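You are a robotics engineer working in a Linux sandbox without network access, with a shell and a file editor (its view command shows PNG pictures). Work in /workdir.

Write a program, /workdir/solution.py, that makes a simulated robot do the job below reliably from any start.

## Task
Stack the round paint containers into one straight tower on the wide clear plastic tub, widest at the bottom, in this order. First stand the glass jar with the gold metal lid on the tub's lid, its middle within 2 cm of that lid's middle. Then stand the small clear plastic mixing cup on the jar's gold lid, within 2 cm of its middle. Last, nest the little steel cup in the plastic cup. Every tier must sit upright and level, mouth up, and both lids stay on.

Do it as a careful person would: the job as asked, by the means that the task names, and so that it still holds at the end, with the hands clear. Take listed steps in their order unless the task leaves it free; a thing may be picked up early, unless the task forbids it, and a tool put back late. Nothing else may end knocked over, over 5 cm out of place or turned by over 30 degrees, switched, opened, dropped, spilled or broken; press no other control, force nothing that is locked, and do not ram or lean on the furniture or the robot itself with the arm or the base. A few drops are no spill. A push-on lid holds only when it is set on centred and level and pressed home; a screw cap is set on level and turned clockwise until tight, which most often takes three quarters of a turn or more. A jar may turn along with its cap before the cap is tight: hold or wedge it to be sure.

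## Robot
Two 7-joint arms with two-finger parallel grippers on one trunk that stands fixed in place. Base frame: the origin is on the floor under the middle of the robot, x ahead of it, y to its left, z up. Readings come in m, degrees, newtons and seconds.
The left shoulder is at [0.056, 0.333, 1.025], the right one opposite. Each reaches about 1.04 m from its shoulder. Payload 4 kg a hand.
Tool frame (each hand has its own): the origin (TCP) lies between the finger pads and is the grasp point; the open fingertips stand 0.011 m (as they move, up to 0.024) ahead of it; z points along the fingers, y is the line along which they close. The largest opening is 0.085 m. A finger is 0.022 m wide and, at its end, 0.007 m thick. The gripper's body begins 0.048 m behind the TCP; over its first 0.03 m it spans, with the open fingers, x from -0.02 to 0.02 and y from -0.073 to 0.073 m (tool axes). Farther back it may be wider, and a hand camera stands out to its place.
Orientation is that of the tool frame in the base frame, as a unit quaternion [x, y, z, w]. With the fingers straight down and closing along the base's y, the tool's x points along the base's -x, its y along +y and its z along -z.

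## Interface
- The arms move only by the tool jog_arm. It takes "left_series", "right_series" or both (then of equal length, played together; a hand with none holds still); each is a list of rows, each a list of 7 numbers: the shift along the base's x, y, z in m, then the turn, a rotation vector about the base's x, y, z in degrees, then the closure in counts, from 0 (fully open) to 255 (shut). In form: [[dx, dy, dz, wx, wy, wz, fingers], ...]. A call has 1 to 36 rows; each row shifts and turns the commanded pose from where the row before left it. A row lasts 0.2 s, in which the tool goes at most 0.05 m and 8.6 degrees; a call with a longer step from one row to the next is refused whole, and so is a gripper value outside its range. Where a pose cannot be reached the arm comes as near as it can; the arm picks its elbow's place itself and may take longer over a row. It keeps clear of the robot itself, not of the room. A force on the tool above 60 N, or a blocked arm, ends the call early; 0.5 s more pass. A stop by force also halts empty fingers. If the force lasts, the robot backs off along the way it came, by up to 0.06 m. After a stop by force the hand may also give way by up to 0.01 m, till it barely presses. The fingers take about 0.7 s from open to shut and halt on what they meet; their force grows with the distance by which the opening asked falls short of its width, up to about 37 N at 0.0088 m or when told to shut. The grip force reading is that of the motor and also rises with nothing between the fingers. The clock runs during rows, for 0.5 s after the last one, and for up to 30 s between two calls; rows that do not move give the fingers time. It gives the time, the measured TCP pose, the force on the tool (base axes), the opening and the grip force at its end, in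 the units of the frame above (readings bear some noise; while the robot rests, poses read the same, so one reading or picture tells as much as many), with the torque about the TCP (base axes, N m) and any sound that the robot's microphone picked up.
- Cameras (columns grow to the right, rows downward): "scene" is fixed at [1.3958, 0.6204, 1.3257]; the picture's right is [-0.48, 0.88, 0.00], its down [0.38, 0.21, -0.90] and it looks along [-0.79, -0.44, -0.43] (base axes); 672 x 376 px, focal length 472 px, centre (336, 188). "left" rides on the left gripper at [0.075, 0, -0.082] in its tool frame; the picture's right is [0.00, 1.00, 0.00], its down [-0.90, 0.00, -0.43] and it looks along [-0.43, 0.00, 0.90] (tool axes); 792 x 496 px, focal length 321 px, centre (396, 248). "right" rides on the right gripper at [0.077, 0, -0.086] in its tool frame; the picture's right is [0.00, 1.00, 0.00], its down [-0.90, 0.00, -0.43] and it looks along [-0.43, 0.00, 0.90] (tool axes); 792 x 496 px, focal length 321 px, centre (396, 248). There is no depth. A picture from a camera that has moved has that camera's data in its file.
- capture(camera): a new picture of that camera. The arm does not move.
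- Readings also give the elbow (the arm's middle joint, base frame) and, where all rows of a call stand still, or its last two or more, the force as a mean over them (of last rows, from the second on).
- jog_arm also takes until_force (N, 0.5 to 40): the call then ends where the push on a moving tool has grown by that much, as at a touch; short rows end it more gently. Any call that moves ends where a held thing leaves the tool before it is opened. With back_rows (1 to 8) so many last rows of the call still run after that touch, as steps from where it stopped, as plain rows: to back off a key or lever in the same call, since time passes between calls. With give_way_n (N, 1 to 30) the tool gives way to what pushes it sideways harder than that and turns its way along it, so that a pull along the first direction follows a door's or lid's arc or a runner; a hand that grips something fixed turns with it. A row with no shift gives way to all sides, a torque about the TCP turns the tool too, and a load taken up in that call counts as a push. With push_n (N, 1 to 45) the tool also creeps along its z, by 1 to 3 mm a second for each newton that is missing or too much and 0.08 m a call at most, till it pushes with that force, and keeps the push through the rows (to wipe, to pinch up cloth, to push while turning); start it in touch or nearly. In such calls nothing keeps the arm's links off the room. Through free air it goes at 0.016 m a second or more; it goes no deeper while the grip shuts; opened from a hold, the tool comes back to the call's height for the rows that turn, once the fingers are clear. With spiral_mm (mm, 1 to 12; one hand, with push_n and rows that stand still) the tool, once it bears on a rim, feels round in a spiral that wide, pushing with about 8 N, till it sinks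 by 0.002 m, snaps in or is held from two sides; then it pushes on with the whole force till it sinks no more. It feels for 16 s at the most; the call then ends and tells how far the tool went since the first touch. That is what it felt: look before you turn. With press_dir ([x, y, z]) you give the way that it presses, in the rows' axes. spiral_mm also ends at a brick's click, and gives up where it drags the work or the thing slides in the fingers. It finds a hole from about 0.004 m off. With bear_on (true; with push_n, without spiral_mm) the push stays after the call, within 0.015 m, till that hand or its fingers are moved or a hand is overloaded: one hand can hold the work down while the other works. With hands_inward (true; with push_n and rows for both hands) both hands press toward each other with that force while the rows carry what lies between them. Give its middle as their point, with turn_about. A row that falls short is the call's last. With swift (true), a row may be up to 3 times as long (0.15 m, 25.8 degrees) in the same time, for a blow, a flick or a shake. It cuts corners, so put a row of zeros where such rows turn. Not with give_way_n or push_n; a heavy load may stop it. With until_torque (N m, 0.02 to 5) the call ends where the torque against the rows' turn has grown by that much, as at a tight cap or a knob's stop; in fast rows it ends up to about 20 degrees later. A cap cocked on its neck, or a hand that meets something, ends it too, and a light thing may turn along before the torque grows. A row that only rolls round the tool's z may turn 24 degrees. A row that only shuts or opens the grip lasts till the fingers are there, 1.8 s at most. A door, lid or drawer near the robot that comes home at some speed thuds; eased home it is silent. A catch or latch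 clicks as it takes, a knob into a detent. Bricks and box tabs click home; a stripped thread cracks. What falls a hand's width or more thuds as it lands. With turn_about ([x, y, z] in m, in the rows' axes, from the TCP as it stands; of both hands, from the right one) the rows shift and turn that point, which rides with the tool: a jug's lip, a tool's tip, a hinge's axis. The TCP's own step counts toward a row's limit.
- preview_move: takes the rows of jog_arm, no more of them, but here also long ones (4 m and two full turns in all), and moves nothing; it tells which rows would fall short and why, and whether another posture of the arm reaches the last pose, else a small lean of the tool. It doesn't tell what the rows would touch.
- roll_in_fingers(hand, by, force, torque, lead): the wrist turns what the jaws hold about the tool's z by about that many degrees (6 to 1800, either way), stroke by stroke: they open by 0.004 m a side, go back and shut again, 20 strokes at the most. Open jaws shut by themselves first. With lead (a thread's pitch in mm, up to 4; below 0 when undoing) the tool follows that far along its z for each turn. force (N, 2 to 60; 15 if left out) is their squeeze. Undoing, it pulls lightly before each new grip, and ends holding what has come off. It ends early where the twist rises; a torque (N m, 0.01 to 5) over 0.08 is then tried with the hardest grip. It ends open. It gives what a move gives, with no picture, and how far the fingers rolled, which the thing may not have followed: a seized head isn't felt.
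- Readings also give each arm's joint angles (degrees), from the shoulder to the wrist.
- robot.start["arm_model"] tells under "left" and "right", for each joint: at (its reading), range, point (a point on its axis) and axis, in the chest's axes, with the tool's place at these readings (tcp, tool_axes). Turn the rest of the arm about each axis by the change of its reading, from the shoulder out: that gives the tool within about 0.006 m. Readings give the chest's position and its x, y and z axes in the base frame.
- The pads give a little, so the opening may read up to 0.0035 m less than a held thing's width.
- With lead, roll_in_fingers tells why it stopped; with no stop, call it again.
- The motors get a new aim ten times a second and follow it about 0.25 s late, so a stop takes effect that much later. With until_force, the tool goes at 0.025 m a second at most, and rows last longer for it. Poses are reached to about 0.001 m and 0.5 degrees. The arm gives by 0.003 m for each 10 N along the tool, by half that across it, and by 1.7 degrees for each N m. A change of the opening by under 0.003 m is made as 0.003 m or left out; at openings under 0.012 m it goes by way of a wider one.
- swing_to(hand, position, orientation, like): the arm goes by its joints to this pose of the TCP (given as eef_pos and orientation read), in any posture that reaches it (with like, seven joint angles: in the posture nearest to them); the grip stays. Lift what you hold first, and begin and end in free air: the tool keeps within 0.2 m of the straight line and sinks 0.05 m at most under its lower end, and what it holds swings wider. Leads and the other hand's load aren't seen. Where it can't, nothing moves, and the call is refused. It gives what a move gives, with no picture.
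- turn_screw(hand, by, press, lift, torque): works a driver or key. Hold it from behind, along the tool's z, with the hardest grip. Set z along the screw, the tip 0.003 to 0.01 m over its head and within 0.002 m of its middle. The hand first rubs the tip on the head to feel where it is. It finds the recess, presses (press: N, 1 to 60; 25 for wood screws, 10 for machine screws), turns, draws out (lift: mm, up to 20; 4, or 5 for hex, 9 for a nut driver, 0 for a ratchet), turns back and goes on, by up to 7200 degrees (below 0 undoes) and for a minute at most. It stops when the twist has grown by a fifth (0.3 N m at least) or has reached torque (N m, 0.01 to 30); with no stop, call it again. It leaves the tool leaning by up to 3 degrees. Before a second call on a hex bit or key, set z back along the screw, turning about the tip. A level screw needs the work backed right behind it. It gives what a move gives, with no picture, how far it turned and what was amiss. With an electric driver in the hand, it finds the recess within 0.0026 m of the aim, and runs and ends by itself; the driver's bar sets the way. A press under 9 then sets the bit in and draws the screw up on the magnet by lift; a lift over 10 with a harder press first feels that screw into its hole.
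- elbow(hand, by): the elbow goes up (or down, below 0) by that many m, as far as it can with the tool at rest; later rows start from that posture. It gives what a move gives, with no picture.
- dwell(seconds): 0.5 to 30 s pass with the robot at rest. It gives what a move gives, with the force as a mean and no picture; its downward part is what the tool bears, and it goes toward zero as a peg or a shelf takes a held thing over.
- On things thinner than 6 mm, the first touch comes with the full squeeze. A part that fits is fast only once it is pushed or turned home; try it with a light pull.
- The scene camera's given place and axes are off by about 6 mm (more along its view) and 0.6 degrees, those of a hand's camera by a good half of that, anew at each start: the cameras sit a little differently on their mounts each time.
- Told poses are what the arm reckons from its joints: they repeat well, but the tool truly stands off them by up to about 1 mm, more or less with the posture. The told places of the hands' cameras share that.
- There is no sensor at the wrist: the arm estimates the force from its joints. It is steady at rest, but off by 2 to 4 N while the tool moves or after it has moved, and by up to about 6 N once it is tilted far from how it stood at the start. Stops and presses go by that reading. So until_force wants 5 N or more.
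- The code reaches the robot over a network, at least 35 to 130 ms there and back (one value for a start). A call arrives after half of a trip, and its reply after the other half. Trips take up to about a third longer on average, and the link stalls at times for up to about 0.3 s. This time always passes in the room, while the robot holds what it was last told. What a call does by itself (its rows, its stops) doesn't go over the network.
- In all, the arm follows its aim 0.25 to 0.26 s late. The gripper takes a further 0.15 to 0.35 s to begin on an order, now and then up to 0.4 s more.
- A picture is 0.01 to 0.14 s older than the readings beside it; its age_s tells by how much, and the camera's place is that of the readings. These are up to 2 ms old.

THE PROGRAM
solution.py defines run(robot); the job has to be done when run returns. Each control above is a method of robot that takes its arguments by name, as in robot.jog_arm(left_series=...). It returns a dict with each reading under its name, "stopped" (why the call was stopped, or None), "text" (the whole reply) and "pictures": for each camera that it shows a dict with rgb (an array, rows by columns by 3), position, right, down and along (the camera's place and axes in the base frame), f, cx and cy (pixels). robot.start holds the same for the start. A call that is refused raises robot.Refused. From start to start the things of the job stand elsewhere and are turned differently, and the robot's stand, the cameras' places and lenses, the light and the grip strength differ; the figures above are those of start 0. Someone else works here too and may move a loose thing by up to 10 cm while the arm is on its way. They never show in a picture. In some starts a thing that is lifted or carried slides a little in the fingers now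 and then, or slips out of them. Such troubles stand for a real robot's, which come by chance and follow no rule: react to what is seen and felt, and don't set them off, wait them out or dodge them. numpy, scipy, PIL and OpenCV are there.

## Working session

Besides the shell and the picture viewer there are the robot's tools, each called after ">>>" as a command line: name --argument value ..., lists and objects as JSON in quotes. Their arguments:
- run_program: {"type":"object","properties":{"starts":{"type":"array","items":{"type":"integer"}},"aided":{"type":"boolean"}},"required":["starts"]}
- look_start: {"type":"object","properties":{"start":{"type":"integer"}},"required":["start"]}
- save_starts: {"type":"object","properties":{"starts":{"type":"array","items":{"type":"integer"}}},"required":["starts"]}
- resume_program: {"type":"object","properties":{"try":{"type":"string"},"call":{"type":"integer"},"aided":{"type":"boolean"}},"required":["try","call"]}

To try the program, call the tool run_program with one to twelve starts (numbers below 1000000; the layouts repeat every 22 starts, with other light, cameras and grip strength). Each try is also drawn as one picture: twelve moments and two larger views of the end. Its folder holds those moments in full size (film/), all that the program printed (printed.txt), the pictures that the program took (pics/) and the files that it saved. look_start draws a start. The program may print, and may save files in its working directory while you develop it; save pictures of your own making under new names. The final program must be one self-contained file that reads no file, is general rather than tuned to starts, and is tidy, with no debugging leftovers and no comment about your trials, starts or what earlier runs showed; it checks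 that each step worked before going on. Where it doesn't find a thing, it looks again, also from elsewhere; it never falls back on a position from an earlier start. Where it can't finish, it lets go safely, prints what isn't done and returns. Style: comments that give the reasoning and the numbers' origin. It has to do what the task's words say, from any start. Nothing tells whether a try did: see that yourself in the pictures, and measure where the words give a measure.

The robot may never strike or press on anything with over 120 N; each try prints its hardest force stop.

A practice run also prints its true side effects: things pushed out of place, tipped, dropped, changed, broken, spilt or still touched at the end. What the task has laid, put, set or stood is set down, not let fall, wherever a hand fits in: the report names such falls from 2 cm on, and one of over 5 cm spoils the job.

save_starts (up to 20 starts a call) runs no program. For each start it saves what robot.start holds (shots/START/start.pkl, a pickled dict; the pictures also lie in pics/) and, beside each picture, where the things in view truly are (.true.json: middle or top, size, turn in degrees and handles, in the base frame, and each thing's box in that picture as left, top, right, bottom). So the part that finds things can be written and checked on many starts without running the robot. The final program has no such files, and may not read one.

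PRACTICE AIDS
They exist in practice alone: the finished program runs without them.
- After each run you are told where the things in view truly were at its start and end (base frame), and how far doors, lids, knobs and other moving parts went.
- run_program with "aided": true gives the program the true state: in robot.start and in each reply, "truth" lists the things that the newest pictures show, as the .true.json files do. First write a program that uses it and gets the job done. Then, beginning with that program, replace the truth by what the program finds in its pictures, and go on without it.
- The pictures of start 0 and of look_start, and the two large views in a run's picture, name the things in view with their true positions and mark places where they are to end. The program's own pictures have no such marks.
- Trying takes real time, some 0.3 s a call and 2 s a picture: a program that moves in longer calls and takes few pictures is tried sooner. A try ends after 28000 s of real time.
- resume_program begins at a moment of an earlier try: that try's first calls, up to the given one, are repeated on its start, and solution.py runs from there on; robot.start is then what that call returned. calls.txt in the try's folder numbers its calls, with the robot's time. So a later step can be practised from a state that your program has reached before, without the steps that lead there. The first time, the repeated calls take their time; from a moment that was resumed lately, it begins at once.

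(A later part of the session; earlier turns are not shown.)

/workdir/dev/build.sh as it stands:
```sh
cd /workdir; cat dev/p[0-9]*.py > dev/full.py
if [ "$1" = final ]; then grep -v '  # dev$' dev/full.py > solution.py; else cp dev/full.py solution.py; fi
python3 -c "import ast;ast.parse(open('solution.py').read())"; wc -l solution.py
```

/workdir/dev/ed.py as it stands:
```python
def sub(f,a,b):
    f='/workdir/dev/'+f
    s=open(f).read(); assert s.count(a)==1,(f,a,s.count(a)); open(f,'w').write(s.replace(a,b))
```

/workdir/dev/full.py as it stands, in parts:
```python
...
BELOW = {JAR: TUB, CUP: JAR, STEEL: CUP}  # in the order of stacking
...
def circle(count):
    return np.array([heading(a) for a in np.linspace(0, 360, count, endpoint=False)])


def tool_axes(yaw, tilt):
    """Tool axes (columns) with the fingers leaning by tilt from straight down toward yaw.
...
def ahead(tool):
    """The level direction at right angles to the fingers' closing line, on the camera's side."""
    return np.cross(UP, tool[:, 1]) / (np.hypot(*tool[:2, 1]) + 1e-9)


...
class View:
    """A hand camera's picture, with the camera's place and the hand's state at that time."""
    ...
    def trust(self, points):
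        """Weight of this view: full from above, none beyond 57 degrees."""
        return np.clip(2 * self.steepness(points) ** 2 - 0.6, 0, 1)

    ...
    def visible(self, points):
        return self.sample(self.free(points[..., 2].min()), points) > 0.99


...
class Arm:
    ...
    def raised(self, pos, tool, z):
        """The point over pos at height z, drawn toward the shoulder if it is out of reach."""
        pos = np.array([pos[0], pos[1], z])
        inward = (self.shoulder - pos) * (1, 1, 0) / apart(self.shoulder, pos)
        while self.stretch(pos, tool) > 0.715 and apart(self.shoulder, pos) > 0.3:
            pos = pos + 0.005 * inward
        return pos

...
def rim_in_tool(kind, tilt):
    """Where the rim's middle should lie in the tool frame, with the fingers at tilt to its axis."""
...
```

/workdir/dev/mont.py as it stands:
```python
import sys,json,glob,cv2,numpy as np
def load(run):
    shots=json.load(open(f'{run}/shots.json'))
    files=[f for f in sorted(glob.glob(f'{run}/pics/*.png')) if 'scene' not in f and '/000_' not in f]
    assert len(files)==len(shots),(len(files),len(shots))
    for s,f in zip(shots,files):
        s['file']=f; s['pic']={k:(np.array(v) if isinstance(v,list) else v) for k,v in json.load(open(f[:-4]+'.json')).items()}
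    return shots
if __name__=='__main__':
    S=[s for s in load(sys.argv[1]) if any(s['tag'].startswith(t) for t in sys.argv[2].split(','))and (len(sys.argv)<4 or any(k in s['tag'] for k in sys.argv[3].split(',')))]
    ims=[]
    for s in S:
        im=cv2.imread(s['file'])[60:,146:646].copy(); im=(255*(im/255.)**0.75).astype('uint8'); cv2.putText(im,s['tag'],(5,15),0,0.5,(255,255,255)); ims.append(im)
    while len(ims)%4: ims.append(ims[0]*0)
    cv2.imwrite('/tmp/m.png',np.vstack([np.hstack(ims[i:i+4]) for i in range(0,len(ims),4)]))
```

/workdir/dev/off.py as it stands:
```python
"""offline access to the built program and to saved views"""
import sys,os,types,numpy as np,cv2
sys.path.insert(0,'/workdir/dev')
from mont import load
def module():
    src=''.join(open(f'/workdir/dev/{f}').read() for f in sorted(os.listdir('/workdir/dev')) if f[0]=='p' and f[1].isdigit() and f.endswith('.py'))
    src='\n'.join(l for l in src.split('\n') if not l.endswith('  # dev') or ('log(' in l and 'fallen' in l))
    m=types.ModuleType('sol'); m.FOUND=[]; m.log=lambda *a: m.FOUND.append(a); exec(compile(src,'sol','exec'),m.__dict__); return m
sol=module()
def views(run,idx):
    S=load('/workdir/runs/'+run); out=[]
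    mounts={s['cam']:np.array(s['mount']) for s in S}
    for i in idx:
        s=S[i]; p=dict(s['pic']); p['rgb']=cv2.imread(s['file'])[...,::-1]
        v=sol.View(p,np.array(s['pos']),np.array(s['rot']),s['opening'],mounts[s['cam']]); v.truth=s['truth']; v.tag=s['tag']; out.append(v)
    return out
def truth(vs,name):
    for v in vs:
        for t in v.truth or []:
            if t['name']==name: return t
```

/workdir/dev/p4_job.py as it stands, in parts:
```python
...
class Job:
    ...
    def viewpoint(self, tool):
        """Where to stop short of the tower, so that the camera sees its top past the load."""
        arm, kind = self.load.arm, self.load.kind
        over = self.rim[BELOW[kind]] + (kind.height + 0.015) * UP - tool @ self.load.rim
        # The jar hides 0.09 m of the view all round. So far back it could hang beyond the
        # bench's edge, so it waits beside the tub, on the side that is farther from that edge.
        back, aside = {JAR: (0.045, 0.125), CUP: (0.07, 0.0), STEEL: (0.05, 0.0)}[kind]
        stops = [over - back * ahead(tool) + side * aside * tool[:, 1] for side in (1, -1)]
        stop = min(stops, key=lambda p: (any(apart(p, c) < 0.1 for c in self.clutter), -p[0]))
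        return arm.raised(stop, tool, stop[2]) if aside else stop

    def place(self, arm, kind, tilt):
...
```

View /tmp/m.png

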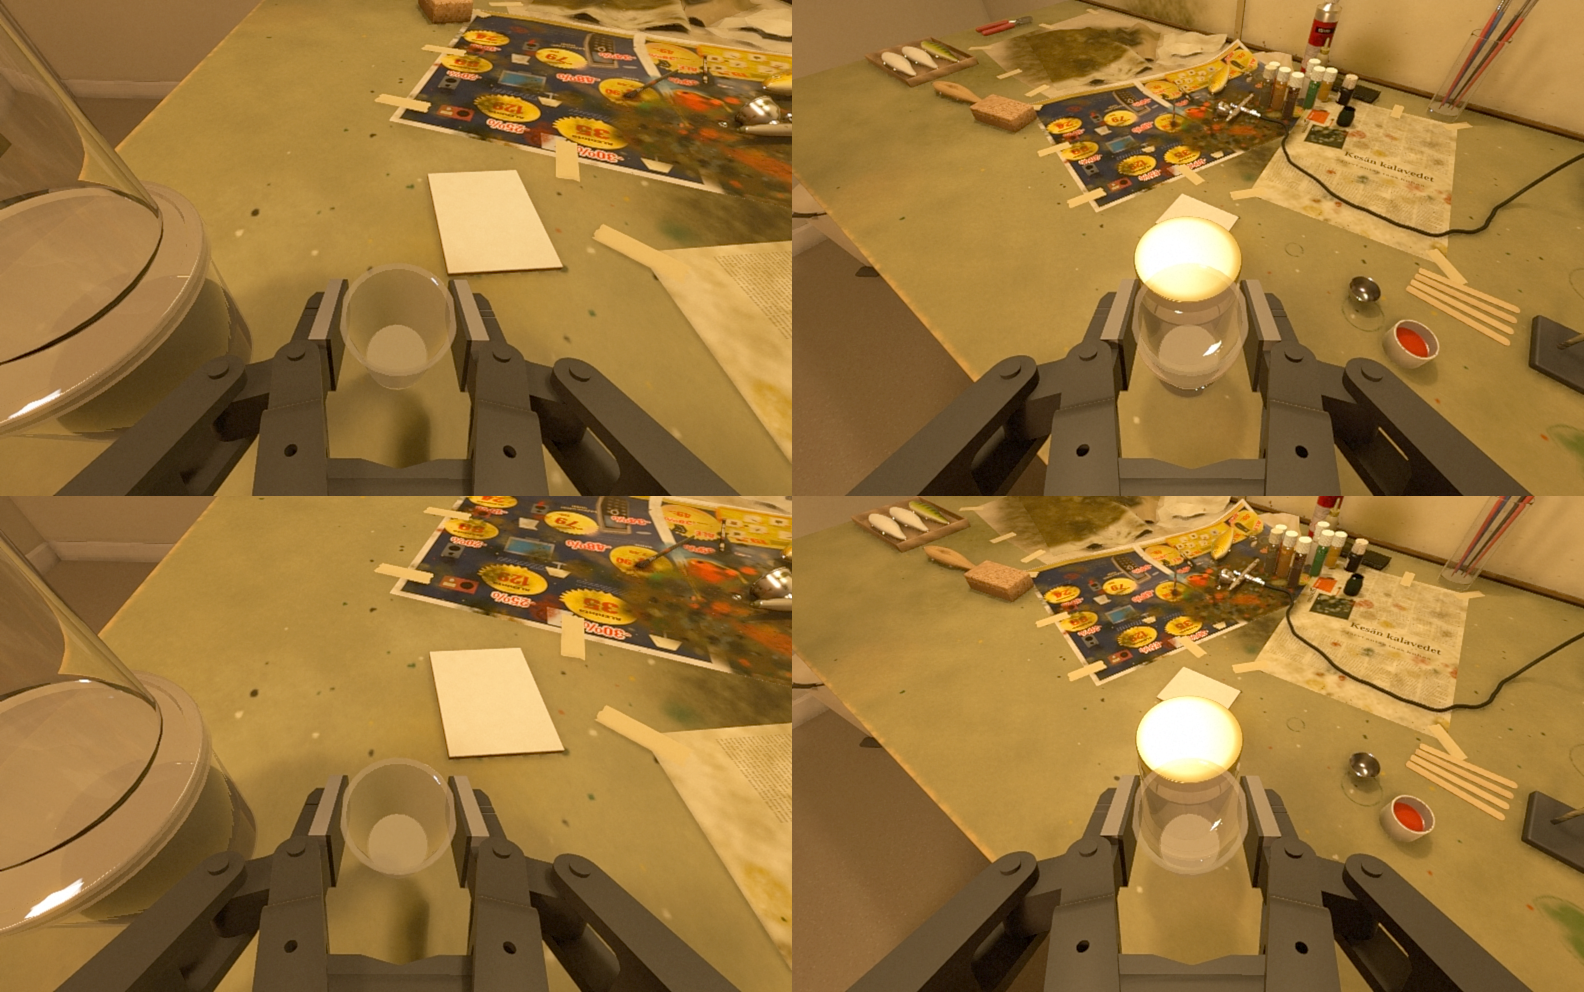

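```bash
cd /workdir/dev && cat > t_pause.py <<'E'
from off import *
s=sol
for kind,(back,aside) in {s.JAR:(0.045,0.125),s.CUP:(0.07,0),s.STEEL:(0.05,0)}.items():
    below=s.BELOW[kind]
    for k in (0,2):
        out=[]
        for tilt in range(20,66,5):
            tool=s.tool_axes(0,tilt); held=s.rim_in_tool(kind,tilt); top=np.array([0.7,0,0.95])
            b=back+k*kind.height*max(np.sin(np.radians(tilt))-.5,0)
            pos=top+(kind.height+0.015)*s.UP-tool@held-b*s.ahead(tool)+aside*tool[:,1]
            pic=dict(rgb=np.zeros((496,792,3)),f=321,cx=396,cy=248,position=pos+tool@[0.076,0,-0.084],right=tool@[0,1,0],down=tool@[-.9,0,-.43],along=tool@[-.43,0,.9])
            v=s.View(pic,pos,tool,2*kind.radius,np.zeros(6)); rim=pos+tool@held
            v.screens.append(np.vstack([rim+(kind.radius+0.001)*s.circle(24),rim+kind.foot*s.circle(24)-kind.height*s.UP]))
            ring=(top+(below.radius+0.002)*s.circle(72))[None]
            out.append(f"{v.visible(ring).mean():.2f}/{v.trust(top):.2f}")
        print(kind.name[:5],k,*out)
E
python3 t_pause.py
```

```text
jar 0 1.00/0.79 1.00/0.81 0.94/0.82 0.89/0.82 0.78/0.81 0.67/0.80 0.60/0.77 0.53/0.73 0.47/0.69 0.42/0.64
jar 2 1.00/0.79 1.00/0.81 0.94/0.82 1.00/0.79 1.00/0.74 1.00/0.67 1.00/0.58 1.00/0.49 1.00/0.40 0.89/0.31
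plast 0 1.00/1.00 1.00/1.00 1.00/1.00 1.00/1.00 0.90/1.00 0.85/1.00 0.82/0.94 0.76/0.85 0.71/0.76 0.60/0.66
plast 2 1.00/1.00 1.00/1.00 1.00/1.00 1.00/1.00 1.00/1.00 1.00/0.89 1.00/0.77 1.00/0.65 1.00/0.53 1.00/0.42
steel 0 1.00/1.00 1.00/1.00 1.00/1.00 1.00/1.00 0.96/1.00 0.88/1.00 0.82/1.00 0.79/0.94 0.74/0.83 0.71/0.72
steel 2 1.00/1.00 1.00/1.00 1.00/1.00 1.00/1.00 1.00/1.00 1.00/1.00 1.00/0.94 1.00/0.82 1.00/0.70 0.93/0.58
```

```bash
cd /workdir/dev && sed -i 's/for k in (0,2)/for k in (1.5,)/' t_pause.py && python3 t_pause.py && python3 - <<'E'
from ed import sub
sub('p4_job.py', """[kind]
        stops = [over""", """[kind]
        # Leaning past 30 degrees takes the camera back, and the load then hides more ahead.
        back += 1.5 * kind.height * max(np.hypot(*tool[:2, 2]) - 0.5, 0)
        stops = [over""")
sub('p4_job.py', "        return arm.raised(stop, tool, stop[2]) if aside else stop\n", "        return arm.raised(stop, tool, stop[2])\n")
E
cd /workdir && sh dev/build.sh
```

```text
jar 1.5 1.00/0.79 1.00/0.81 0.94/0.82 0.99/0.80 1.00/0.76 1.00/0.70 1.00/0.63 0.96/0.56 0.83/0.48 0.74/0.39
plast 1.5 1.00/1.00 1.00/1.00 1.00/1.00 1.00/1.00 1.00/1.00 1.00/0.93 1.00/0.81 0.99/0.70 0.90/0.58 0.88/0.47
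steel 1.5 1.00/1.00 1.00/1.00 1.00/1.00 1.00/1.00 1.00/1.00 1.00/1.00 1.00/0.97 0.96/0.85 0.88/0.73 0.85/0.61
1124 solution.py
```

>>> run_program --starts '[143,144,145,146,147,148,149,150,151,152,153,133]' --aided true

```text
start 143: the program ran to its end; ended at 199 s after 108 calls; force stops 0; side effects: none; picture: runs/030_start143/film.png
truly, at the start (base frame, m): waste paint jar middle [0.688, -0.1, 0.85], turned 67.0 degrees; rinsing tub's lid middle [0.548, 0.001, 0.887], turned -25.0 degrees; plastic mixing cup middle [0.726, 0.109, 0.821], turned 169.0 degrees; waste jar's lid middle [0.688, -0.1, 0.897], turned 67.0 degrees; small steel mixing cup middle [0.725, 0.234, 0.81], turned -10.0 degrees; rinsing tub middle [0.548, 0.001, 0.843], turned -25.0 degrees
truly, at the end (base frame, m): waste paint jar middle [0.549, -0.001, 0.938], turned 81.0 degrees; rinsing tub's lid middle [0.548, 0.001, 0.887], turned -25.0 degrees; plastic mixing cup middle [0.547, -0.004, 1.012], turned 145.0 degrees; waste jar's lid middle [0.549, -0.001, 0.985], turned 81.0 degrees; small steel mixing cup middle [0.547, -0.005, 1.02], turned -35.0 degrees; sponge middle [0.8, -0.49, 0.816]
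[('plastic', 0), ('small s', 2)]

start 144: the program ran to its end; ended at 203 s after 110 calls; force stops 0; side effects: none; picture: runs/030_start144/film.png
truly, at the start (base frame, m): waste paint jar middle [0.776, 0.106, 0.85], turned 86.0 degrees; rinsing tub's lid middle [0.654, 0.051, 0.887], turned -152.0 degrees; plastic mixing cup middle [0.556, 0.313, 0.821], turned -101.0 degrees; waste jar's lid middle [0.776, 0.106, 0.897], turned 86.0 degrees; small steel mixing cup middle [0.763, 0.252, 0.81], turned -114.0 degrees; rinsing tub middle [0.654, 0.051, 0.843], turned -152.0 degrees
truly, at the end (base frame, m): waste paint jar middle [0.656, 0.053, 0.938], turned 68.0 degrees; rinsing tub's lid middle [0.654, 0.051, 0.887], turned -152.0 degrees; plastic mixing cup middle [0.654, 0.055, 1.012], turned -116.0 degrees; waste jar's lid middle [0.656, 0.053, 0.985], turned 68.0 degrees; small steel mixing cup middle [0.654, 0.055, 1.024], turned -133.0 degrees
[('plastic', 0), ('small s', 1)]

start 145: the program ran to its end; ended at 185 s after 101 calls; force stops 0; side effects: none; picture: runs/030_start145/film.png
truly, at the start (base frame, m): waste paint jar middle [0.69, -0.295, 0.85], turned -143.0 degrees; rinsing tub's lid middle [0.742, 0.199, 0.887], turned 94.0 degrees; plastic mixing cup middle [0.568, 0.29, 0.821], turned 10.0 degrees; waste jar's lid middle [0.69, -0.295, 0.897], turned -143.0 degrees; small steel mixing cup middle [0.645, 0.038, 0.81], turned -118.0 degrees
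truly, at the end (base frame, m): waste paint jar middle [0.742, 0.198, 0.938], turned -108.0 degrees; rinsing tub's lid middle [0.742, 0.199, 0.887], turned 94.0 degrees; plastic mixing cup middle [0.741, 0.198, 1.012], turned 3.0 degrees; waste jar's lid middle [0.743, 0.198, 0.985], turned -108.0 degrees; small steel mixing cup middle [0.74, 0.198, 1.02], turned -105.0 degrees
[('plastic', 0), ('small s', 1)]

start 146: the program ran to its end; ended at 199 s after 104 calls; force stops 0; side effects: none; picture: runs/030_start146/film.png
truly, at the start (base frame, m): waste paint jar middle [0.733, -0.192, 0.85], turned 151.0 degrees; rinsing tub's lid middle [0.581, -0.094, 0.887], turned 40.0 degrees; plastic mixing cup middle [0.688, 0.191, 0.821], turned -128.0 degrees; waste jar's lid middle [0.733, -0.192, 0.897], turned 151.0 degrees; small steel mixing cup middle [0.895, -0.024, 0.81], turned 153.0 degrees; rinsing tub middle [0.581, -0.094, 0.843], turned 40.0 degrees
truly, at the end (base frame, m): waste paint jar middle [0.581, -0.095, 0.938], turned 164.0 degrees; rinsing tub's lid middle [0.581, -0.094, 0.887], turned 40.0 degrees; plastic mixing cup middle [0.583, -0.095, 1.012], turned -154.0 degrees; waste jar's lid middle [0.581, -0.095, 0.985], turned 164.0 degrees; small steel mixing cup middle [0.582, -0.095, 1.02], turned 134.0 degrees
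[('plastic', 0), ('small s', 1)]

start 147: the program ran to its end; ended at 192 s after 107 calls; force stops 0; side effects: none; picture: runs/030_start147/film.png
truly, at the start (base frame, m): waste paint jar middle [0.718, -0.353, 0.85], turned 54.0 degrees; rinsing tub's lid middle [0.634, 0.09, 0.887], turned 109.0 degrees; plastic mixing cup middle [0.465, 0.012, 0.821], turned 151.0 degrees; waste jar's lid middle [0.718, -0.353, 0.897], turned 54.0 degrees; small steel mixing cup middle [0.766, -0.053, 0.81], turned -110.0 degrees; rinsing tub middle [0.634, 0.09, 0.843], turned 109.0 degrees
truly, at the end (base frame, m): waste paint jar middle [0.637, 0.091, 0.938], turned 88.0 degrees; rinsing tub's lid middle [0.634, 0.09, 0.887], turned 108.0 degrees; plastic mixing cup middle [0.637, 0.091, 1.012], turned 165.0 degrees; waste jar's lid middle [0.637, 0.091, 0.985], turned 88.0 degrees; small steel mixing cup middle [0.637, 0.091, 1.02], turned -87.0 degrees; sponge middle [0.75, -0.54, 0.816]; sanding block middle [0.755, 0.59, 0.815], turned -78.0 degrees
truly, parts that move: airbrush trigger slides from 0 (shut) to 2 (open) mm: -0 at the start, -0 to -0 on the way, -0 at the end
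[('plastic', 0), ('small s', 3)]

start 148: the program ran to its end; ended at 464 s after 225 calls; force stops 0; side effects: none; picture: runs/030_start148/film.png
truly, at the start (base frame, m): waste paint jar middle [0.804, -0.203, 0.85], turned 50.0 degrees; rinsing tub's lid middle [0.773, 0.103, 0.887], turned 165.0 degrees; plastic mixing cup middle [0.623, 0.314, 0.821], turned 128.0 degrees; waste jar's lid middle [0.804, -0.203, 0.897], turned 50.0 degrees; small steel mixing cup middle [0.873, 0.338, 0.81], turned -80.0 degrees
truly, at the end (base frame, m): waste paint jar middle [0.774, 0.102, 0.938], turned 165.0 degrees; rinsing tub's lid middle [0.773, 0.103, 0.887], turned 165.0 degrees; plastic mixing cup middle [0.776, 0.099, 1.012], turned 128.0 degrees; waste jar's lid middle [0.774, 0.102, 0.985], turned 165.0 degrees; small steel mixing cup middle [0.777, 0.1, 1.02], turned -124.0 degrees
truly, parts that move: airbrush trigger slides from 0 (shut) to 2 (open) mm: -0 at the start, -0 to -0 on the way, -0 at the end
the right arm's move ended early (stopped in row 5 (right hand): the held thing left the tool; the commanded pose is now the measured one); trying again
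the jar has fallen over
the jar has fallen over
the right arm's move ended early (stopped in row 6 (right hand): the held thing left the tool; the commanded pose is now the measured one); trying again
[('plastic', 0), ('small s', 3)]

start 149: the program ran to its end; ended at 195 s after 104 calls; force stops 0; side effects: none; picture: runs/030_start149/film.png
truly, at the start (base frame, m): waste paint jar middle [0.653, -0.252, 0.85], turned -114.0 degrees; rinsing tub's lid middle [0.643, -0.101, 0.887], turned -106.0 degrees; plastic mixing cup middle [0.557, 0.005, 0.821], turned 145.0 degrees; waste jar's lid middle [0.653, -0.252, 0.897], turned -114.0 degrees; small steel mixing cup middle [0.687, 0.155, 0.81], turned 76.0 degrees; rinsing tub middle [0.643, -0.101, 0.843], turned -106.0 degrees
truly, at the end (base frame, m): waste paint jar middle [0.643, -0.103, 0.938], turned -110.0 degrees; rinsing tub's lid middle [0.643, -0.101, 0.887], turned -106.0 degrees; plastic mixing cup middle [0.645, -0.103, 1.012], turned 141.0 degrees; waste jar's lid middle [0.643, -0.103, 0.985], turned -110.0 degrees; small steel mixing cup middle [0.644, -0.103, 1.02], turned 69.0 degrees; sponge middle [0.8, -0.49, 0.816]
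[('plastic', 0), ('small s', 5)]

start 150: the program ran to its end; ended at 204 s after 115 calls; force stops 0; side effects: none; picture: runs/030_start150/film.png
truly, at the start (base frame, m): waste paint jar middle [0.63, -0.369, 0.85], turned -25.0 degrees; rinsing tub's lid middle [0.592, 0.016, 0.887], turned 115.0 degrees; plastic mixing cup middle [0.551, 0.159, 0.821], turned -35.0 degrees; waste jar's lid middle [0.63, -0.369, 0.897], turned -25.0 degrees; small steel mixing cup middle [0.899, 0.046, 0.81], turned -151.0 degrees; rinsing tub middle [0.592, 0.016, 0.843], turned 115.0 degrees
truly, at the end (base frame, m): waste paint jar middle [0.592, 0.015, 0.938], turned 12.0 degrees; rinsing tub's lid middle [0.592, 0.016, 0.887], turned 115.0 degrees; plastic mixing cup middle [0.592, 0.016, 1.012], turned -29.0 degrees; waste jar's lid middle [0.592, 0.015, 0.985], turned 12.0 degrees; small steel mixing cup middle [0.592, 0.016, 1.02], turned -173.0 degrees
[('plastic', 0), ('small s', 3)]

start 151: the program ran to its end; ended at 205 s after 100 calls; force stops 0; side effects: none; picture: runs/030_start151/film.png
truly, at the start (base frame, m): waste paint jar middle [0.727, -0.5, 0.85], turned 155.0 degrees; rinsing tub's lid middle [0.7, -0.024, 0.887], turned 161.0 degrees; plastic mixing cup middle [0.801, 0.004, 0.821], turned -89.0 degrees; waste jar's lid middle [0.727, -0.5, 0.897], turned 155.0 degrees; small steel mixing cup middle [0.769, -0.159, 0.81], turned 129.0 degrees; rinsing tub middle [0.7, -0.024, 0.843], turned 161.0 degrees
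truly, at the end (base frame, m): waste paint jar middle [0.7, -0.025, 0.938], turned -165.0 degrees; rinsing tub's lid middle [0.7, -0.024, 0.887], turned 161.0 degrees; plastic mixing cup middle [0.7, -0.026, 1.012], turned -40.0 degrees; waste jar's lid middle [0.7, -0.025, 0.985], turned -165.0 degrees; small steel mixing cup middle [0.7, -0.026, 1.021], turned 104.0 degrees
[('plastic', 0), ('small s', 2)]

start 152: the program ran to its end; ended at 202 s after 105 calls; force stops 0; side effects: none; picture: runs/030_start152/film.png
truly, at the start (base frame, m): waste paint jar middle [0.56, -0.274, 0.85], turned -105.0 degrees; rinsing tub's lid middle [0.553, 0.048, 0.887], turned 96.0 degrees; plastic mixing cup middle [0.775, 0.172, 0.821], turned -155.0 degrees; waste jar's lid middle [0.56, -0.274, 0.897], turned -105.0 degrees; small steel mixing cup middle [0.817, 0.026, 0.81], turned 106.0 degrees; rinsing tub middle [0.553, 0.048, 0.843], turned 96.0 degrees
truly, at the end (base frame, m): waste paint jar middle [0.553, 0.047, 0.938], turned -74.0 degrees; rinsing tub's lid middle [0.553, 0.048, 0.887], turned 96.0 degrees; plastic mixing cup middle [0.554, 0.048, 1.012], turned -176.0 degrees; waste jar's lid middle [0.553, 0.046, 0.985], turned -74.0 degrees; small steel mixing cup middle [0.554, 0.048, 1.02], turned 112.0 degrees; sponge middle [0.75, -0.39, 0.816]; wiping rag middle [0.793, -0.585, 0.812], its own corners [[0.718, -0.514, 0.803], [0.715, -0.523, 0.809], [0.705, -0.53, 0.814], [0.726, -0.513, 0.82]], 27% lying open
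truly, parts that move: pressure regulator knob turns from 0 (shut) to 300 (open) degrees: 120 at the start, 120 to 120 on the way, 120 at the end; compressor's power switch turns from -12 (shut) to 12 (open) degrees: 12 at the start, 12 to 12 on the way, 12 at the end; outlet pressure needle turns from -135 (shut) to 135 (open) degrees: -63 at the start, -63 to -63 on the way, -63 at the end
[('plastic', 0), ('small s', 1)]

start 153: the program ran to its end; ended at 190 s after 99 calls; force stops 0; side effects: none; picture: runs/030_start153/film.png
truly, at the start (base frame, m): waste paint jar middle [0.71, -0.261, 0.85], turned 67.0 degrees; rinsing tub's lid middle [0.637, 0.085, 0.887], turned 50.0 degrees; plastic mixing cup middle [0.551, 0.258, 0.821], turned -61.0 degrees; waste jar's lid middle [0.71, -0.261, 0.897], turned 67.0 degrees; small steel mixing cup middle [0.746, 0.237, 0.81], turned 78.0 degrees
truly, at the end (base frame, m): waste paint jar middle [0.637, 0.084, 0.938], turned 97.0 degrees; rinsing tub's lid middle [0.637, 0.085, 0.887], turned 50.0 degrees; plastic mixing cup middle [0.636, 0.084, 1.012], turned -78.0 degrees; waste jar's lid middle [0.637, 0.084, 0.985], turned 97.0 degrees; small steel mixing cup middle [0.636, 0.084, 1.02], turned 66.0 degrees
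truly, parts that move: airbrush trigger slides from 0 (shut) to 2 (open) mm: -0 at the start, -0 to -0 on the way, -0 at the end
[('plastic', 0), ('small s', 0)]

start 133: the program ran to its end; ended at 194 s after 107 calls; force stops 0; side effects: none; picture: runs/030_start133/film.png
truly, at the start (base frame, m): waste paint jar middle [0.652, -0.165, 0.85], turned -90.0 degrees; rinsing tub's lid middle [0.632, 0.093, 0.887], turned 1.0 degrees; plastic mixing cup middle [0.822, 0.07, 0.821], turned 9.0 degrees; waste jar's lid middle [0.652, -0.165, 0.897], turned -90.0 degrees; small steel mixing cup middle [0.828, -0.028, 0.81], turned 178.0 degrees; rinsing tub middle [0.632, 0.093, 0.843], turned 1.0 degrees
truly, at the end (base frame, m): waste paint jar middle [0.633, 0.095, 0.938], turned -73.0 degrees; rinsing tub's lid middle [0.632, 0.093, 0.887], turned 1.0 degrees; plastic mixing cup middle [0.632, 0.094, 1.012], turned 16.0 degrees; waste jar's lid middle [0.633, 0.095, 0.985], turned -73.0 degrees; small steel mixing cup middle [0.632, 0.095, 1.02], turned 160.0 degrees
[('plastic', 0), ('small s', 2)]
```

```bash
cd /workdir && for k in tub jar "plastic cup" "steel cup"; do echo "$k: $(grep -h "    rim $k " runs/029*/log.txt runs/030*/log.txt | sed "s/.*rim $k //" | cut -d' ' -f1 | sort -n | head -8 | tr '\n' ' ')"; done; grep -E "PLAN|SEEN|SETBACK|no path|LOCATE jar|left the" runs/030_start148/log.txt | cut -c1-200; grep -h "^PLAN " runs/029*/log.txt runs/030*/log.txt | awk '{print $(NF-3), $0}' | sort -n | tail -6 | cut -d' ' -f2-
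```

```text
tub: 0.5505 0.561 0.5646 0.573 0.5755 0.5794 0.5815 0.5817 
jar: 0.3889 0.3893 0.3916 0.3931 0.3934 0.3992 0.4002 0.401 
plastic cup: 0 0 0 0 0 0 0.2482 0.3352 
steel cup: 0.4199 0.4289 0.429 0.4297 0.4299 0.4542 0.4555 0.4561 
LOCATE jar [0.8025, -0.2027, 0.903]
PLAN jar 0.7344 right 40 9.9006
90.6 right [0.8031, -0.2033, 1.0032] open 0.0499 gf 0.1 F [0.8, 0.3, 1.8] J [8, 38, -3, 72, 4, 28, -2] stopped in row 5 (right hand): the held thing left the tool; the commanded pose is now the measur
SETBACK the right arm's move ended early (stopped in row 5 (right hand): the held thing left the tool; the commanded pose is now the measured one)
LOCATE jar None
PLANF 22.9753 right 110 4.3835 [0.2185, -0.3096, -0.9254] [0.8187, -0.334, 0.836] 279.7 -> [0.6364, -0.4516, 0.836] 45 0.6055 [0.2418, 0.2418, -0.9397] 234
SEEN 0.1849 [0.8167, -0.3333, 0.836] 278.4 [-2.0, 0.6, 0.0]
LOCATE jar None
PLANF 1.0085 right 80 0.6085 [-0.1228, -0.1228, -0.9848] [0.6388, -0.4536, 0.836] 45.0 -> [0.712, -0.376, 0.903] None 0.0 [0.9827, -0.0644, -0.1736] 711
SEEN 0.2316 [0.6396, -0.4536, 0.836] 45.0 [0.8, 0.0, 0.0]
PLAN jar 1.0 right 45 -3.7503
301.8 right [0.7127, -0.377, 1.0216] open 0.0506 gf 0.0 F [-0.8, -0.1, 0.4] J [-3, 23, 1, 98, -5, 12, 5] stopped in row 6 (right hand): the held thing left the tool; the commanded pose is now the meas
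SETBACK the right arm's move ended early (stopped in row 6 (right hand): the held thing left the tool; the commanded pose is now the measured one)
LOCATE jar [0.7275, -0.3913, 0.903]
PLAN jar 1.4894 right 35 -4.9638
PLAN plastic cup 0.1111 left 35 -1.9552
PLAN steel cup 0.4783 left 35 20.2913
PLAN steel cup 1.9125 right 35 51.6218
PLAN steel cup 3.2161 left 50 -7.7048
PLAN steel cup 18.0388 right 55 45.3774
PLAN plastic cup 24.5964 right 65 91.6392
PLAN plastic cup 25.1818 right 60 91.6319
PLAN plastic cup 26.6284 left 65 -83.9436
```

View /workdir/runs/030_start148/film.png

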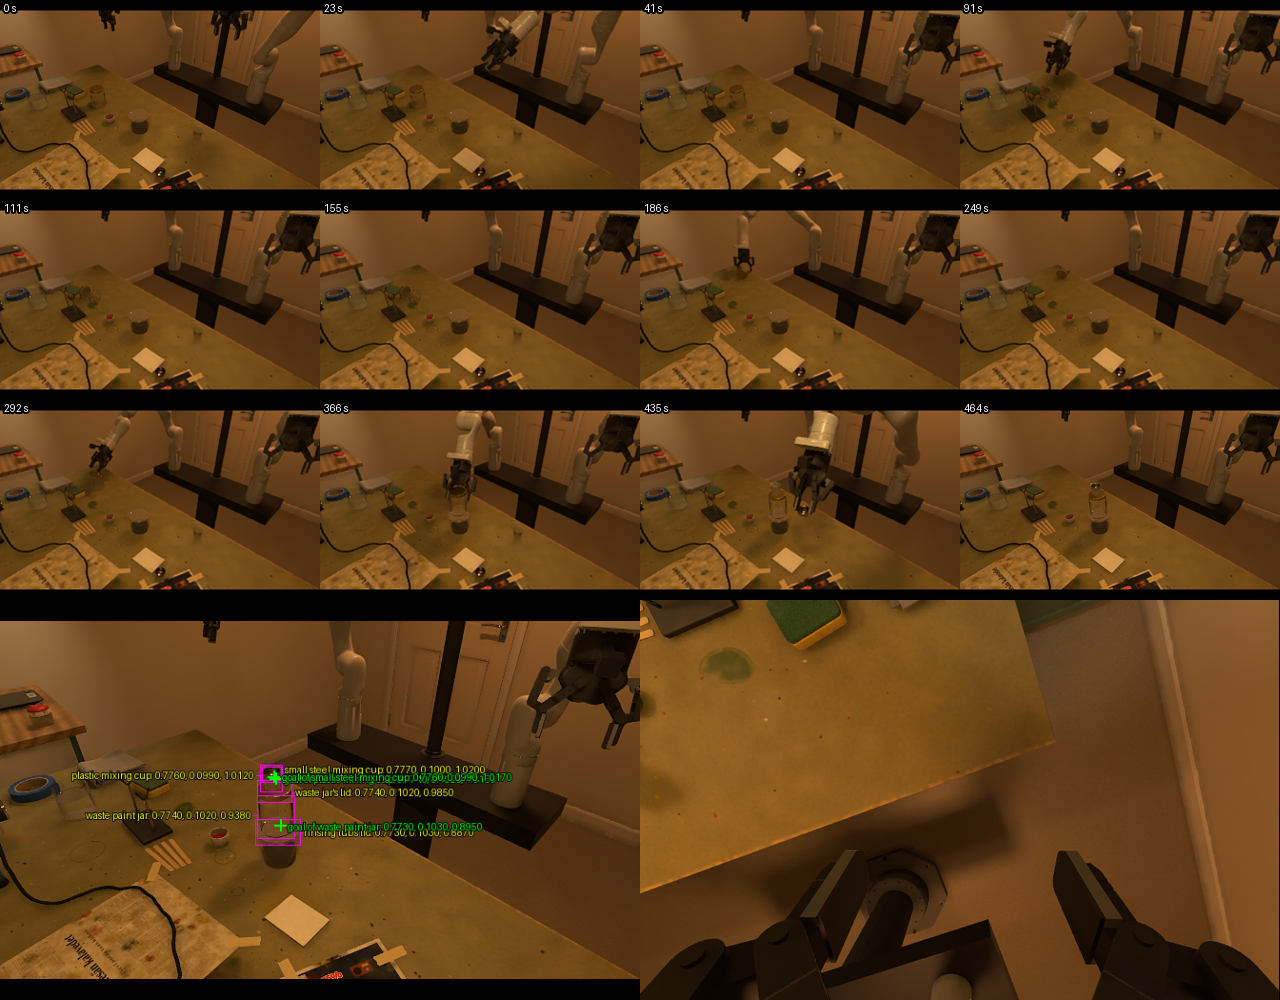

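```bash
cd /workdir && sh dev/build.sh final && awk 'length>100{print FILENAME": "FNR": "length}' solution.py; grep -nE "[^.]log\(|json|open\(|truth|SHOTS|\.tag|# dev" solution.py; md5sum solution.py; cp solution.py dev/final_v2.py; sed -n '/def viewpoint/,/def inspect/p' solution.py; sed -n '/def plan_fallen_jar/,/getting about/p' solution.py; sed -n '/def look(self):/,+4p' solution.py
```

```text
1099 solution.py
03dedd039334c155b0da77848d7f9670  solution.py
    def viewpoint(self, tool):
        """Where to stop short of the tower, so that the camera sees its top past the load."""
        arm, kind = self.load.arm, self.load.kind
        over = self.rim[BELOW[kind]] + (kind.height + 0.015) * UP - tool @ self.load.rim
        # The jar hides 0.09 m of the view all round. So far back it could hang beyond the
        # bench's edge, so it waits beside the tub, on the side that is farther from that edge.
        back, aside = {JAR: (0.045, 0.125), CUP: (0.07, 0.0), STEEL: (0.05, 0.0)}[kind]
        # Leaning past 30 degrees takes the camera back, and the load then hides more ahead.
        back += 1.5 * kind.height * max(np.hypot(*tool[:2, 2]) - 0.5, 0)
        stops = [over - back * ahead(tool) + side * aside * tool[:, 1] for side in (1, -1)]
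        stop = min(stops, key=lambda p: (any(apart(p, c) < 0.1 for c in self.clutter), -p[0]))
        return arm.raised(stop, tool, stop[2])

    def place(self, arm, kind, tilt):
        below = BELOW[kind]
        for _ in range(4):
            tool = self.best_hold(arm, kind, self.due(kind), tilt).tool
            if tool is None:
                raise Setback(f"the {below.name} is now out of this grasp's reach")
            stop = self.viewpoint(tool)
            self.travel(arm, stop, tool)
            if self.sight(arm, below) < 0.02 and np.linalg.norm(arm.aim[0] - stop) < 0.001:
                break
        else:
            raise Setback(f"the {below.name} does not stay where it was seen")
        self.check_load()
        over = self.rim[below] + (kind.height + 0.015) * UP - arm.tool @ self.load.rim
        if over[2] > arm.aim[0][2] + 0.004:  # it has slid down: first make up for that
            arm.move(np.array([*arm.aim[0][:2], over[2]]))
        arm.move(over, step=0.02)
        if kind is STEEL:
            self.nest(self.rim[below])
        else:
            self.set_down(self.due(kind))

    def inspect(self, arm, kind):
    def plan_fallen_jar(self, lie, spots):
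        """The arm, the Hold on the lying jar, and the Lie and Hold with which to put it down.

        Fingers that come from the side of its lid can stand it up. Where the arms cannot reach
        round that far, it is first laid down again in a way that lets them.
        """
        front = min((spot[0] for spot in spots), default=0)

        def detour(spot):  # glass is best handled near by, but a hand's length from the edge
            return 3 * apart(spot, lie.rim) + 10 * max(front + 0.12 - spot[0], 0)

        spots = sorted(spots, key=detour)[:16]
        goals = [(0, Lie(spot + JAR.height * UP)) for spot in spots]
        for spot, yaw in itertools.product(spots, (-90, -45, 0, 45, 90)):
            goal = lying(spot + JAR.radius * UP, yaw)
            later = min(self.best_hold(arm, JAR, goal, 50).cost for arm in self.arms)
            goals.append((15 + later, goal))  # a second pick weighs like a hand 5 mm from a thing
        options = []
        for arm, tilt in itertools.product(self.arms, range(-150, 151, 10)):
            taking = self.best_hold(arm, JAR, lie, tilt)
            for later, goal in goals:
                if np.isfinite(taking.cost + later):
                    laying = self.best_hold(arm, JAR, goal, tilt)
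                    cost = (taking.cost + laying.cost + later + detour(goal.rim)
                            + self.tried[JAR, arm, tilt])
                    if np.isfinite(cost):
                        options.append((cost, arm, taking, goal, laying))
        for cost, arm, taking, goal, laying in sorted(options, key=lambda option: option[0])[:300]:
            high = [(arm.raised(hold.pos, hold.tool, self.travel_height(hold.tool) + 0.08),
                     hold.tool) for hold in (taking, laying)]
            if arm.can_follow([high[0], (taking.pos, taking.tool), *high,
                               (laying.pos, laying.tool), high[1], arm.rest]):
                self.tried[JAR, arm, taking.tilt] += 1
                return arm, taking, goal, laying
        raise Stuck("the fallen jar is out of reach")

    # ------------------------------------------------------------------ getting about
    def look(self):
        picture = self.robot.capture(camera=self.name)["pictures"][self.name]
        return View(picture, self.pos, self.tool, self.opening, self.mount)

    # By the arm model, the wrist is 0.31 m behind the TCP, and the upper arm and forearm are
```

>>> run_program --starts '[220,221,222,223,224,225,226,227,228,229,230]'

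```text
start 220: the program ran to its end; ended at 190 s after 102 calls; force stops 0; side effects: none; picture: runs/031_start220/film.png
truly, at the start (base frame, m): waste paint jar middle [0.616, 0.068, 0.85], turned -111.0 degrees; rinsing tub's lid middle [0.764, 0.06, 0.887], turned -65.0 degrees; plastic mixing cup middle [0.606, 0.447, 0.821], turned 132.0 degrees; waste jar's lid middle [0.616, 0.068, 0.897], turned -111.0 degrees; small steel mixing cup middle [1.001, 0.207, 0.81], turned 122.0 degrees
truly, at the end (base frame, m): waste paint jar middle [0.764, 0.062, 0.938], turned -107.0 degrees; rinsing tub's lid middle [0.764, 0.06, 0.887], turned -65.0 degrees; plastic mixing cup middle [0.763, 0.063, 1.012], turned 98.0 degrees; waste jar's lid middle [0.764, 0.062, 0.985], turned -107.0 degrees; small steel mixing cup middle [0.764, 0.063, 1.02], turned 98.0 degrees

start 221: the program ran to its end; ended at 195 s after 101 calls; force stops 0; side effects: none; picture: runs/031_start221/film.png
truly, at the start (base frame, m): waste paint jar middle [0.652, -0.165, 0.85], turned -90.0 degrees; rinsing tub's lid middle [0.632, 0.093, 0.887], turned 1.0 degrees; plastic mixing cup middle [0.822, 0.07, 0.821], turned 9.0 degrees; waste jar's lid middle [0.652, -0.165, 0.897], turned -90.0 degrees; small steel mixing cup middle [0.828, -0.028, 0.81], turned 178.0 degrees
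truly, at the end (base frame, m): waste paint jar middle [0.63, 0.086, 0.938], turned -65.0 degrees; rinsing tub's lid middle [0.632, 0.093, 0.887], turned 1.0 degrees; plastic mixing cup middle [0.63, 0.086, 1.012], turned 20.0 degrees; waste jar's lid middle [0.63, 0.086, 0.985], turned -65.0 degrees; small steel mixing cup middle [0.629, 0.086, 1.02], turned 164.0 degrees; sponge middle [0.8, -0.44, 0.816]

start 222: the program ran to its end; ended at 188 s after 104 calls; force stops 0; side effects: none; picture: runs/031_start222/film.png
truly, at the start (base frame, m): waste paint jar middle [0.81, -0.359, 0.85], turned 100.0 degrees; rinsing tub's lid middle [0.701, -0.002, 0.887], turned -18.0 degrees; plastic mixing cup middle [0.578, -0.097, 0.821], turned 61.0 degrees; waste jar's lid middle [0.81, -0.359, 0.897], turned 100.0 degrees; small steel mixing cup middle [0.627, 0.111, 0.81], turned -9.0 degrees
truly, at the end (base frame, m): waste paint jar middle [0.703, -0.002, 0.938], turned 129.0 degrees; rinsing tub's lid middle [0.701, -0.002, 0.887], turned -18.0 degrees; plastic mixing cup middle [0.701, -0.002, 1.012], turned 66.0 degrees; waste jar's lid middle [0.703, -0.002, 0.985], turned 129.0 degrees; small steel mixing cup middle [0.701, -0.003, 1.02], turned -42.0 degrees

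start 223: the program ran to its end; ended at 174 s after 98 calls; force stops 0; side effects: none; picture: runs/031_start223/film.png
truly, at the start (base frame, m): waste paint jar middle [0.81, -0.239, 0.85], turned -25.0 degrees; rinsing tub's lid middle [0.719, -0.002, 0.887], turned 81.0 degrees; plastic mixing cup middle [0.596, 0.101, 0.821], turned -33.0 degrees; waste jar's lid middle [0.81, -0.239, 0.897], turned -25.0 degrees; small steel mixing cup middle [0.676, -0.102, 0.81], turned 87.0 degrees; rinsing tub middle [0.719, -0.002, 0.843], turned 81.0 degrees
truly, at the end (base frame, m): waste paint jar middle [0.719, -0.006, 0.938], turned -6.0 degrees; rinsing tub's lid middle [0.719, -0.002, 0.887], turned 81.0 degrees; plastic mixing cup middle [0.717, -0.005, 1.012], turned -47.0 degrees; waste jar's lid middle [0.719, -0.006, 0.985], turned -6.0 degrees; small steel mixing cup middle [0.717, -0.005, 1.02], turned 61.0 degrees

start 224: the program ran to its end; ended at 351 s after 181 calls; force stops 0; side effects: none; picture: runs/031_start224/film.png
truly, at the start (base frame, m): waste paint jar middle [0.72, -0.179, 0.85], turned -31.0 degrees; rinsing tub's lid middle [0.624, 0.088, 0.887], turned -43.0 degrees; plastic mixing cup middle [0.724, 0.225, 0.821], turned -152.0 degrees; waste jar's lid middle [0.72, -0.179, 0.897], turned -31.0 degrees; small steel mixing cup middle [0.94, 0.118, 0.81], turned 138.0 degrees; rinsing tub middle [0.624, 0.088, 0.843], turned -43.0 degrees
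truly, at the end (base frame, m): waste paint jar middle [0.624, 0.086, 0.938], turned -97.0 degrees; rinsing tub's lid middle [0.624, 0.088, 0.887], turned -43.0 degrees; plastic mixing cup middle [0.623, 0.086, 1.012], turned -170.0 degrees; waste jar's lid middle [0.624, 0.086, 0.985], turned -97.0 degrees; small steel mixing cup middle [0.623, 0.086, 1.02], turned 118.0 degrees
the right arm's move ended early (stopped in row 6 (right hand): the held thing left the tool; the commanded pose is now the measured one); trying again
the jar has fallen over
the left arm's move ended early (stopped in row 4 (left hand): the held thing left the tool; the commanded pose is now the measured one); trying again

start 225: the program ran to its end; ended at 192 s after 105 calls; force stops 0; side effects: none; picture: runs/031_start225/film.png
truly, at the start (base frame, m): waste paint jar middle [0.465, -0.314, 0.85], turned 143.0 degrees; rinsing tub's lid middle [0.523, -0.048, 0.887], turned -97.0 degrees; plastic mixing cup middle [0.574, 0.071, 0.821], turned 156.0 degrees; waste jar's lid middle [0.465, -0.314, 0.897], turned 143.0 degrees; small steel mixing cup middle [0.847, 0.177, 0.81], turned -31.0 degrees; rinsing tub middle [0.523, -0.048, 0.843], turned -97.0 degrees
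truly, at the end (base frame, m): waste paint jar middle [0.524, -0.048, 0.938], turned 162.0 degrees; rinsing tub's lid middle [0.523, -0.048, 0.887], turned -97.0 degrees; plastic mixing cup middle [0.524, -0.047, 1.012], turned 174.0 degrees; waste jar's lid middle [0.524, -0.048, 0.985], turned 162.0 degrees; small steel mixing cup middle [0.524, -0.047, 1.024], turned -56.0 degrees; sponge middle [0.75, -0.49, 0.816]; sanding block middle [0.755, 0.64, 0.815], turned -78.0 degrees
truly, parts that move: airbrush trigger slides from 0 (shut) to 2 (open) mm: -0 at the start, -0 to -0 on the way, -0 at the end

start 226: the program ran to its end; ended at 180 s after 101 calls; force stops 0; side effects: none; picture: runs/031_start226/film.png
truly, at the start (base frame, m): waste paint jar middle [0.746, -0.108, 0.85], turned -158.0 degrees; rinsing tub's lid middle [0.735, 0.033, 0.887], turned -59.0 degrees; plastic mixing cup middle [0.716, 0.279, 0.821], turned -76.0 degrees; waste jar's lid middle [0.746, -0.108, 0.897], turned -158.0 degrees; small steel mixing cup middle [0.79, 0.184, 0.81], turned -79.0 degrees
truly, at the end (base frame, m): waste paint jar middle [0.735, 0.032, 0.938], turned -157.0 degrees; rinsing tub's lid middle [0.735, 0.033, 0.887], turned -59.0 degrees; plastic mixing cup middle [0.734, 0.032, 1.012], turned -91.0 degrees; waste jar's lid middle [0.735, 0.032, 0.985], turned -157.0 degrees; small steel mixing cup middle [0.734, 0.032, 1.02], turned -91.0 degrees

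start 227: the program ran to its end; ended at 302 s after 164 calls; force stops 0; side effects: none; picture: runs/031_start227/film.png
truly, at the start (base frame, m): waste paint jar middle [0.679, -0.239, 0.85], turned -37.0 degrees; rinsing tub's lid middle [0.708, 0.177, 0.887], turned 147.0 degrees; plastic mixing cup middle [0.776, 0.489, 0.821], turned 141.0 degrees; waste jar's lid middle [0.679, -0.239, 0.897], turned -37.0 degrees; small steel mixing cup middle [0.711, 0.328, 0.81], turned -131.0 degrees
truly, at the end (base frame, m): waste paint jar middle [0.707, 0.178, 0.938], turned -11.0 degrees; rinsing tub's lid middle [0.708, 0.177, 0.887], turned 147.0 degrees; plastic mixing cup middle [0.707, 0.178, 1.012], turned 128.0 degrees; waste jar's lid middle [0.707, 0.178, 0.985], turned -11.0 degrees; small steel mixing cup middle [0.707, 0.178, 1.02], turned -124.0 degrees
the jar slid in the fingers; trying again
the right arm's move ended early (stopped in row 4 (right hand): the held thing left the tool; the commanded pose is now the measured one); trying again

start 228: the program ran to its end; ended at 192 s after 101 calls; force stops 0; side effects: none; picture: runs/031_start228/film.png
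truly, at the start (base frame, m): waste paint jar middle [0.47, -0.061, 0.85], turned -7.0 degrees; rinsing tub's lid middle [0.515, 0.047, 0.887], turned -87.0 degrees; plastic mixing cup middle [0.662, 0.276, 0.821], turned -84.0 degrees; waste jar's lid middle [0.47, -0.061, 0.897], turned -7.0 degrees; small steel mixing cup middle [0.845, 0.19, 0.81], turned 15.0 degrees; rinsing tub middle [0.515, 0.047, 0.843], turned -87.0 degrees; china pot of red paint middle [0.74, -0.14, 0.815], turned -90.0 degrees
truly, at the end (base frame, m): waste paint jar middle [0.516, 0.045, 0.938], turned -11.0 degrees; rinsing tub's lid middle [0.515, 0.047, 0.887], turned -87.0 degrees; plastic mixing cup middle [0.515, 0.045, 1.012], turned -108.0 degrees; waste jar's lid middle [0.516, 0.045, 0.985], turned -11.0 degrees; small steel mixing cup middle [0.515, 0.044, 1.021], turned 0.0 degrees; sponge middle [0.75, -0.49, 0.816]
truly, parts that move: airbrush trigger slides from 0 (shut) to 2 (open) mm: -0 at the start, -0 to -0 on the way, -0 at the end; airbrush's paint lever turns from 0 (shut) to 22 (open) degrees: -0 at the start, -0 to -0 on the way, -0 at the end

start 229: the program ran to its end; ended at 180 s after 99 calls; force stops 0; side effects: none; picture: runs/031_start229/film.png
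truly, at the start (base frame, m): waste paint jar middle [0.767, -0.247, 0.85], turned 118.0 degrees; rinsing tub's lid middle [0.639, 0.033, 0.887], turned 92.0 degrees; plastic mixing cup middle [0.526, 0.348, 0.821], turned 124.0 degrees; waste jar's lid middle [0.767, -0.247, 0.897], turned 118.0 degrees; small steel mixing cup middle [0.565, 0.135, 0.81], turned -93.0 degrees; rinsing tub middle [0.639, 0.033, 0.843], turned 92.0 degrees
truly, at the end (base frame, m): waste paint jar middle [0.639, 0.032, 0.938], turned 144.0 degrees; rinsing tub's lid middle [0.639, 0.033, 0.887], turned 92.0 degrees; plastic mixing cup middle [0.641, 0.032, 1.012], turned 97.0 degrees; waste jar's lid middle [0.639, 0.032, 0.985], turned 144.0 degrees; small steel mixing cup middle [0.64, 0.032, 1.02], turned -83.0 degrees
truly, parts that move: pressure regulator knob turns from 0 (shut) to 300 (open) degrees: 120 at the start, 120 to 120 on the way, 120 at the end; compressor's power switch turns from -12 (shut) to 12 (open) degrees: 12 at the start, 12 to 12 on the way, 12 at the end

start 230: the program ran to its end; ended at 203 s after 110 calls; force stops 0; side effects: none; picture: runs/031_start230/film.png
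truly, at the start (base frame, m): waste paint jar middle [0.703, -0.39, 0.85], turned -160.0 degrees; rinsing tub's lid middle [0.714, -0.006, 0.887], turned -21.0 degrees; plastic mixing cup middle [0.769, 0.289, 0.821], turned 176.0 degrees; waste jar's lid middle [0.703, -0.39, 0.897], turned -160.0 degrees; small steel mixing cup middle [0.942, -0.25, 0.81], turned -171.0 degrees; rinsing tub middle [0.714, -0.006, 0.843], turned -21.0 degrees
truly, at the end (base frame, m): waste paint jar middle [0.714, -0.008, 0.938], turned -129.0 degrees; rinsing tub's lid middle [0.714, -0.006, 0.887], turned -20.0 degrees; plastic mixing cup middle [0.717, -0.009, 1.012], turned 145.0 degrees; waste jar's lid middle [0.714, -0.008, 0.985], turned -129.0 degrees; small steel mixing cup middle [0.717, -0.01, 1.02], turned -179.0 degrees
```

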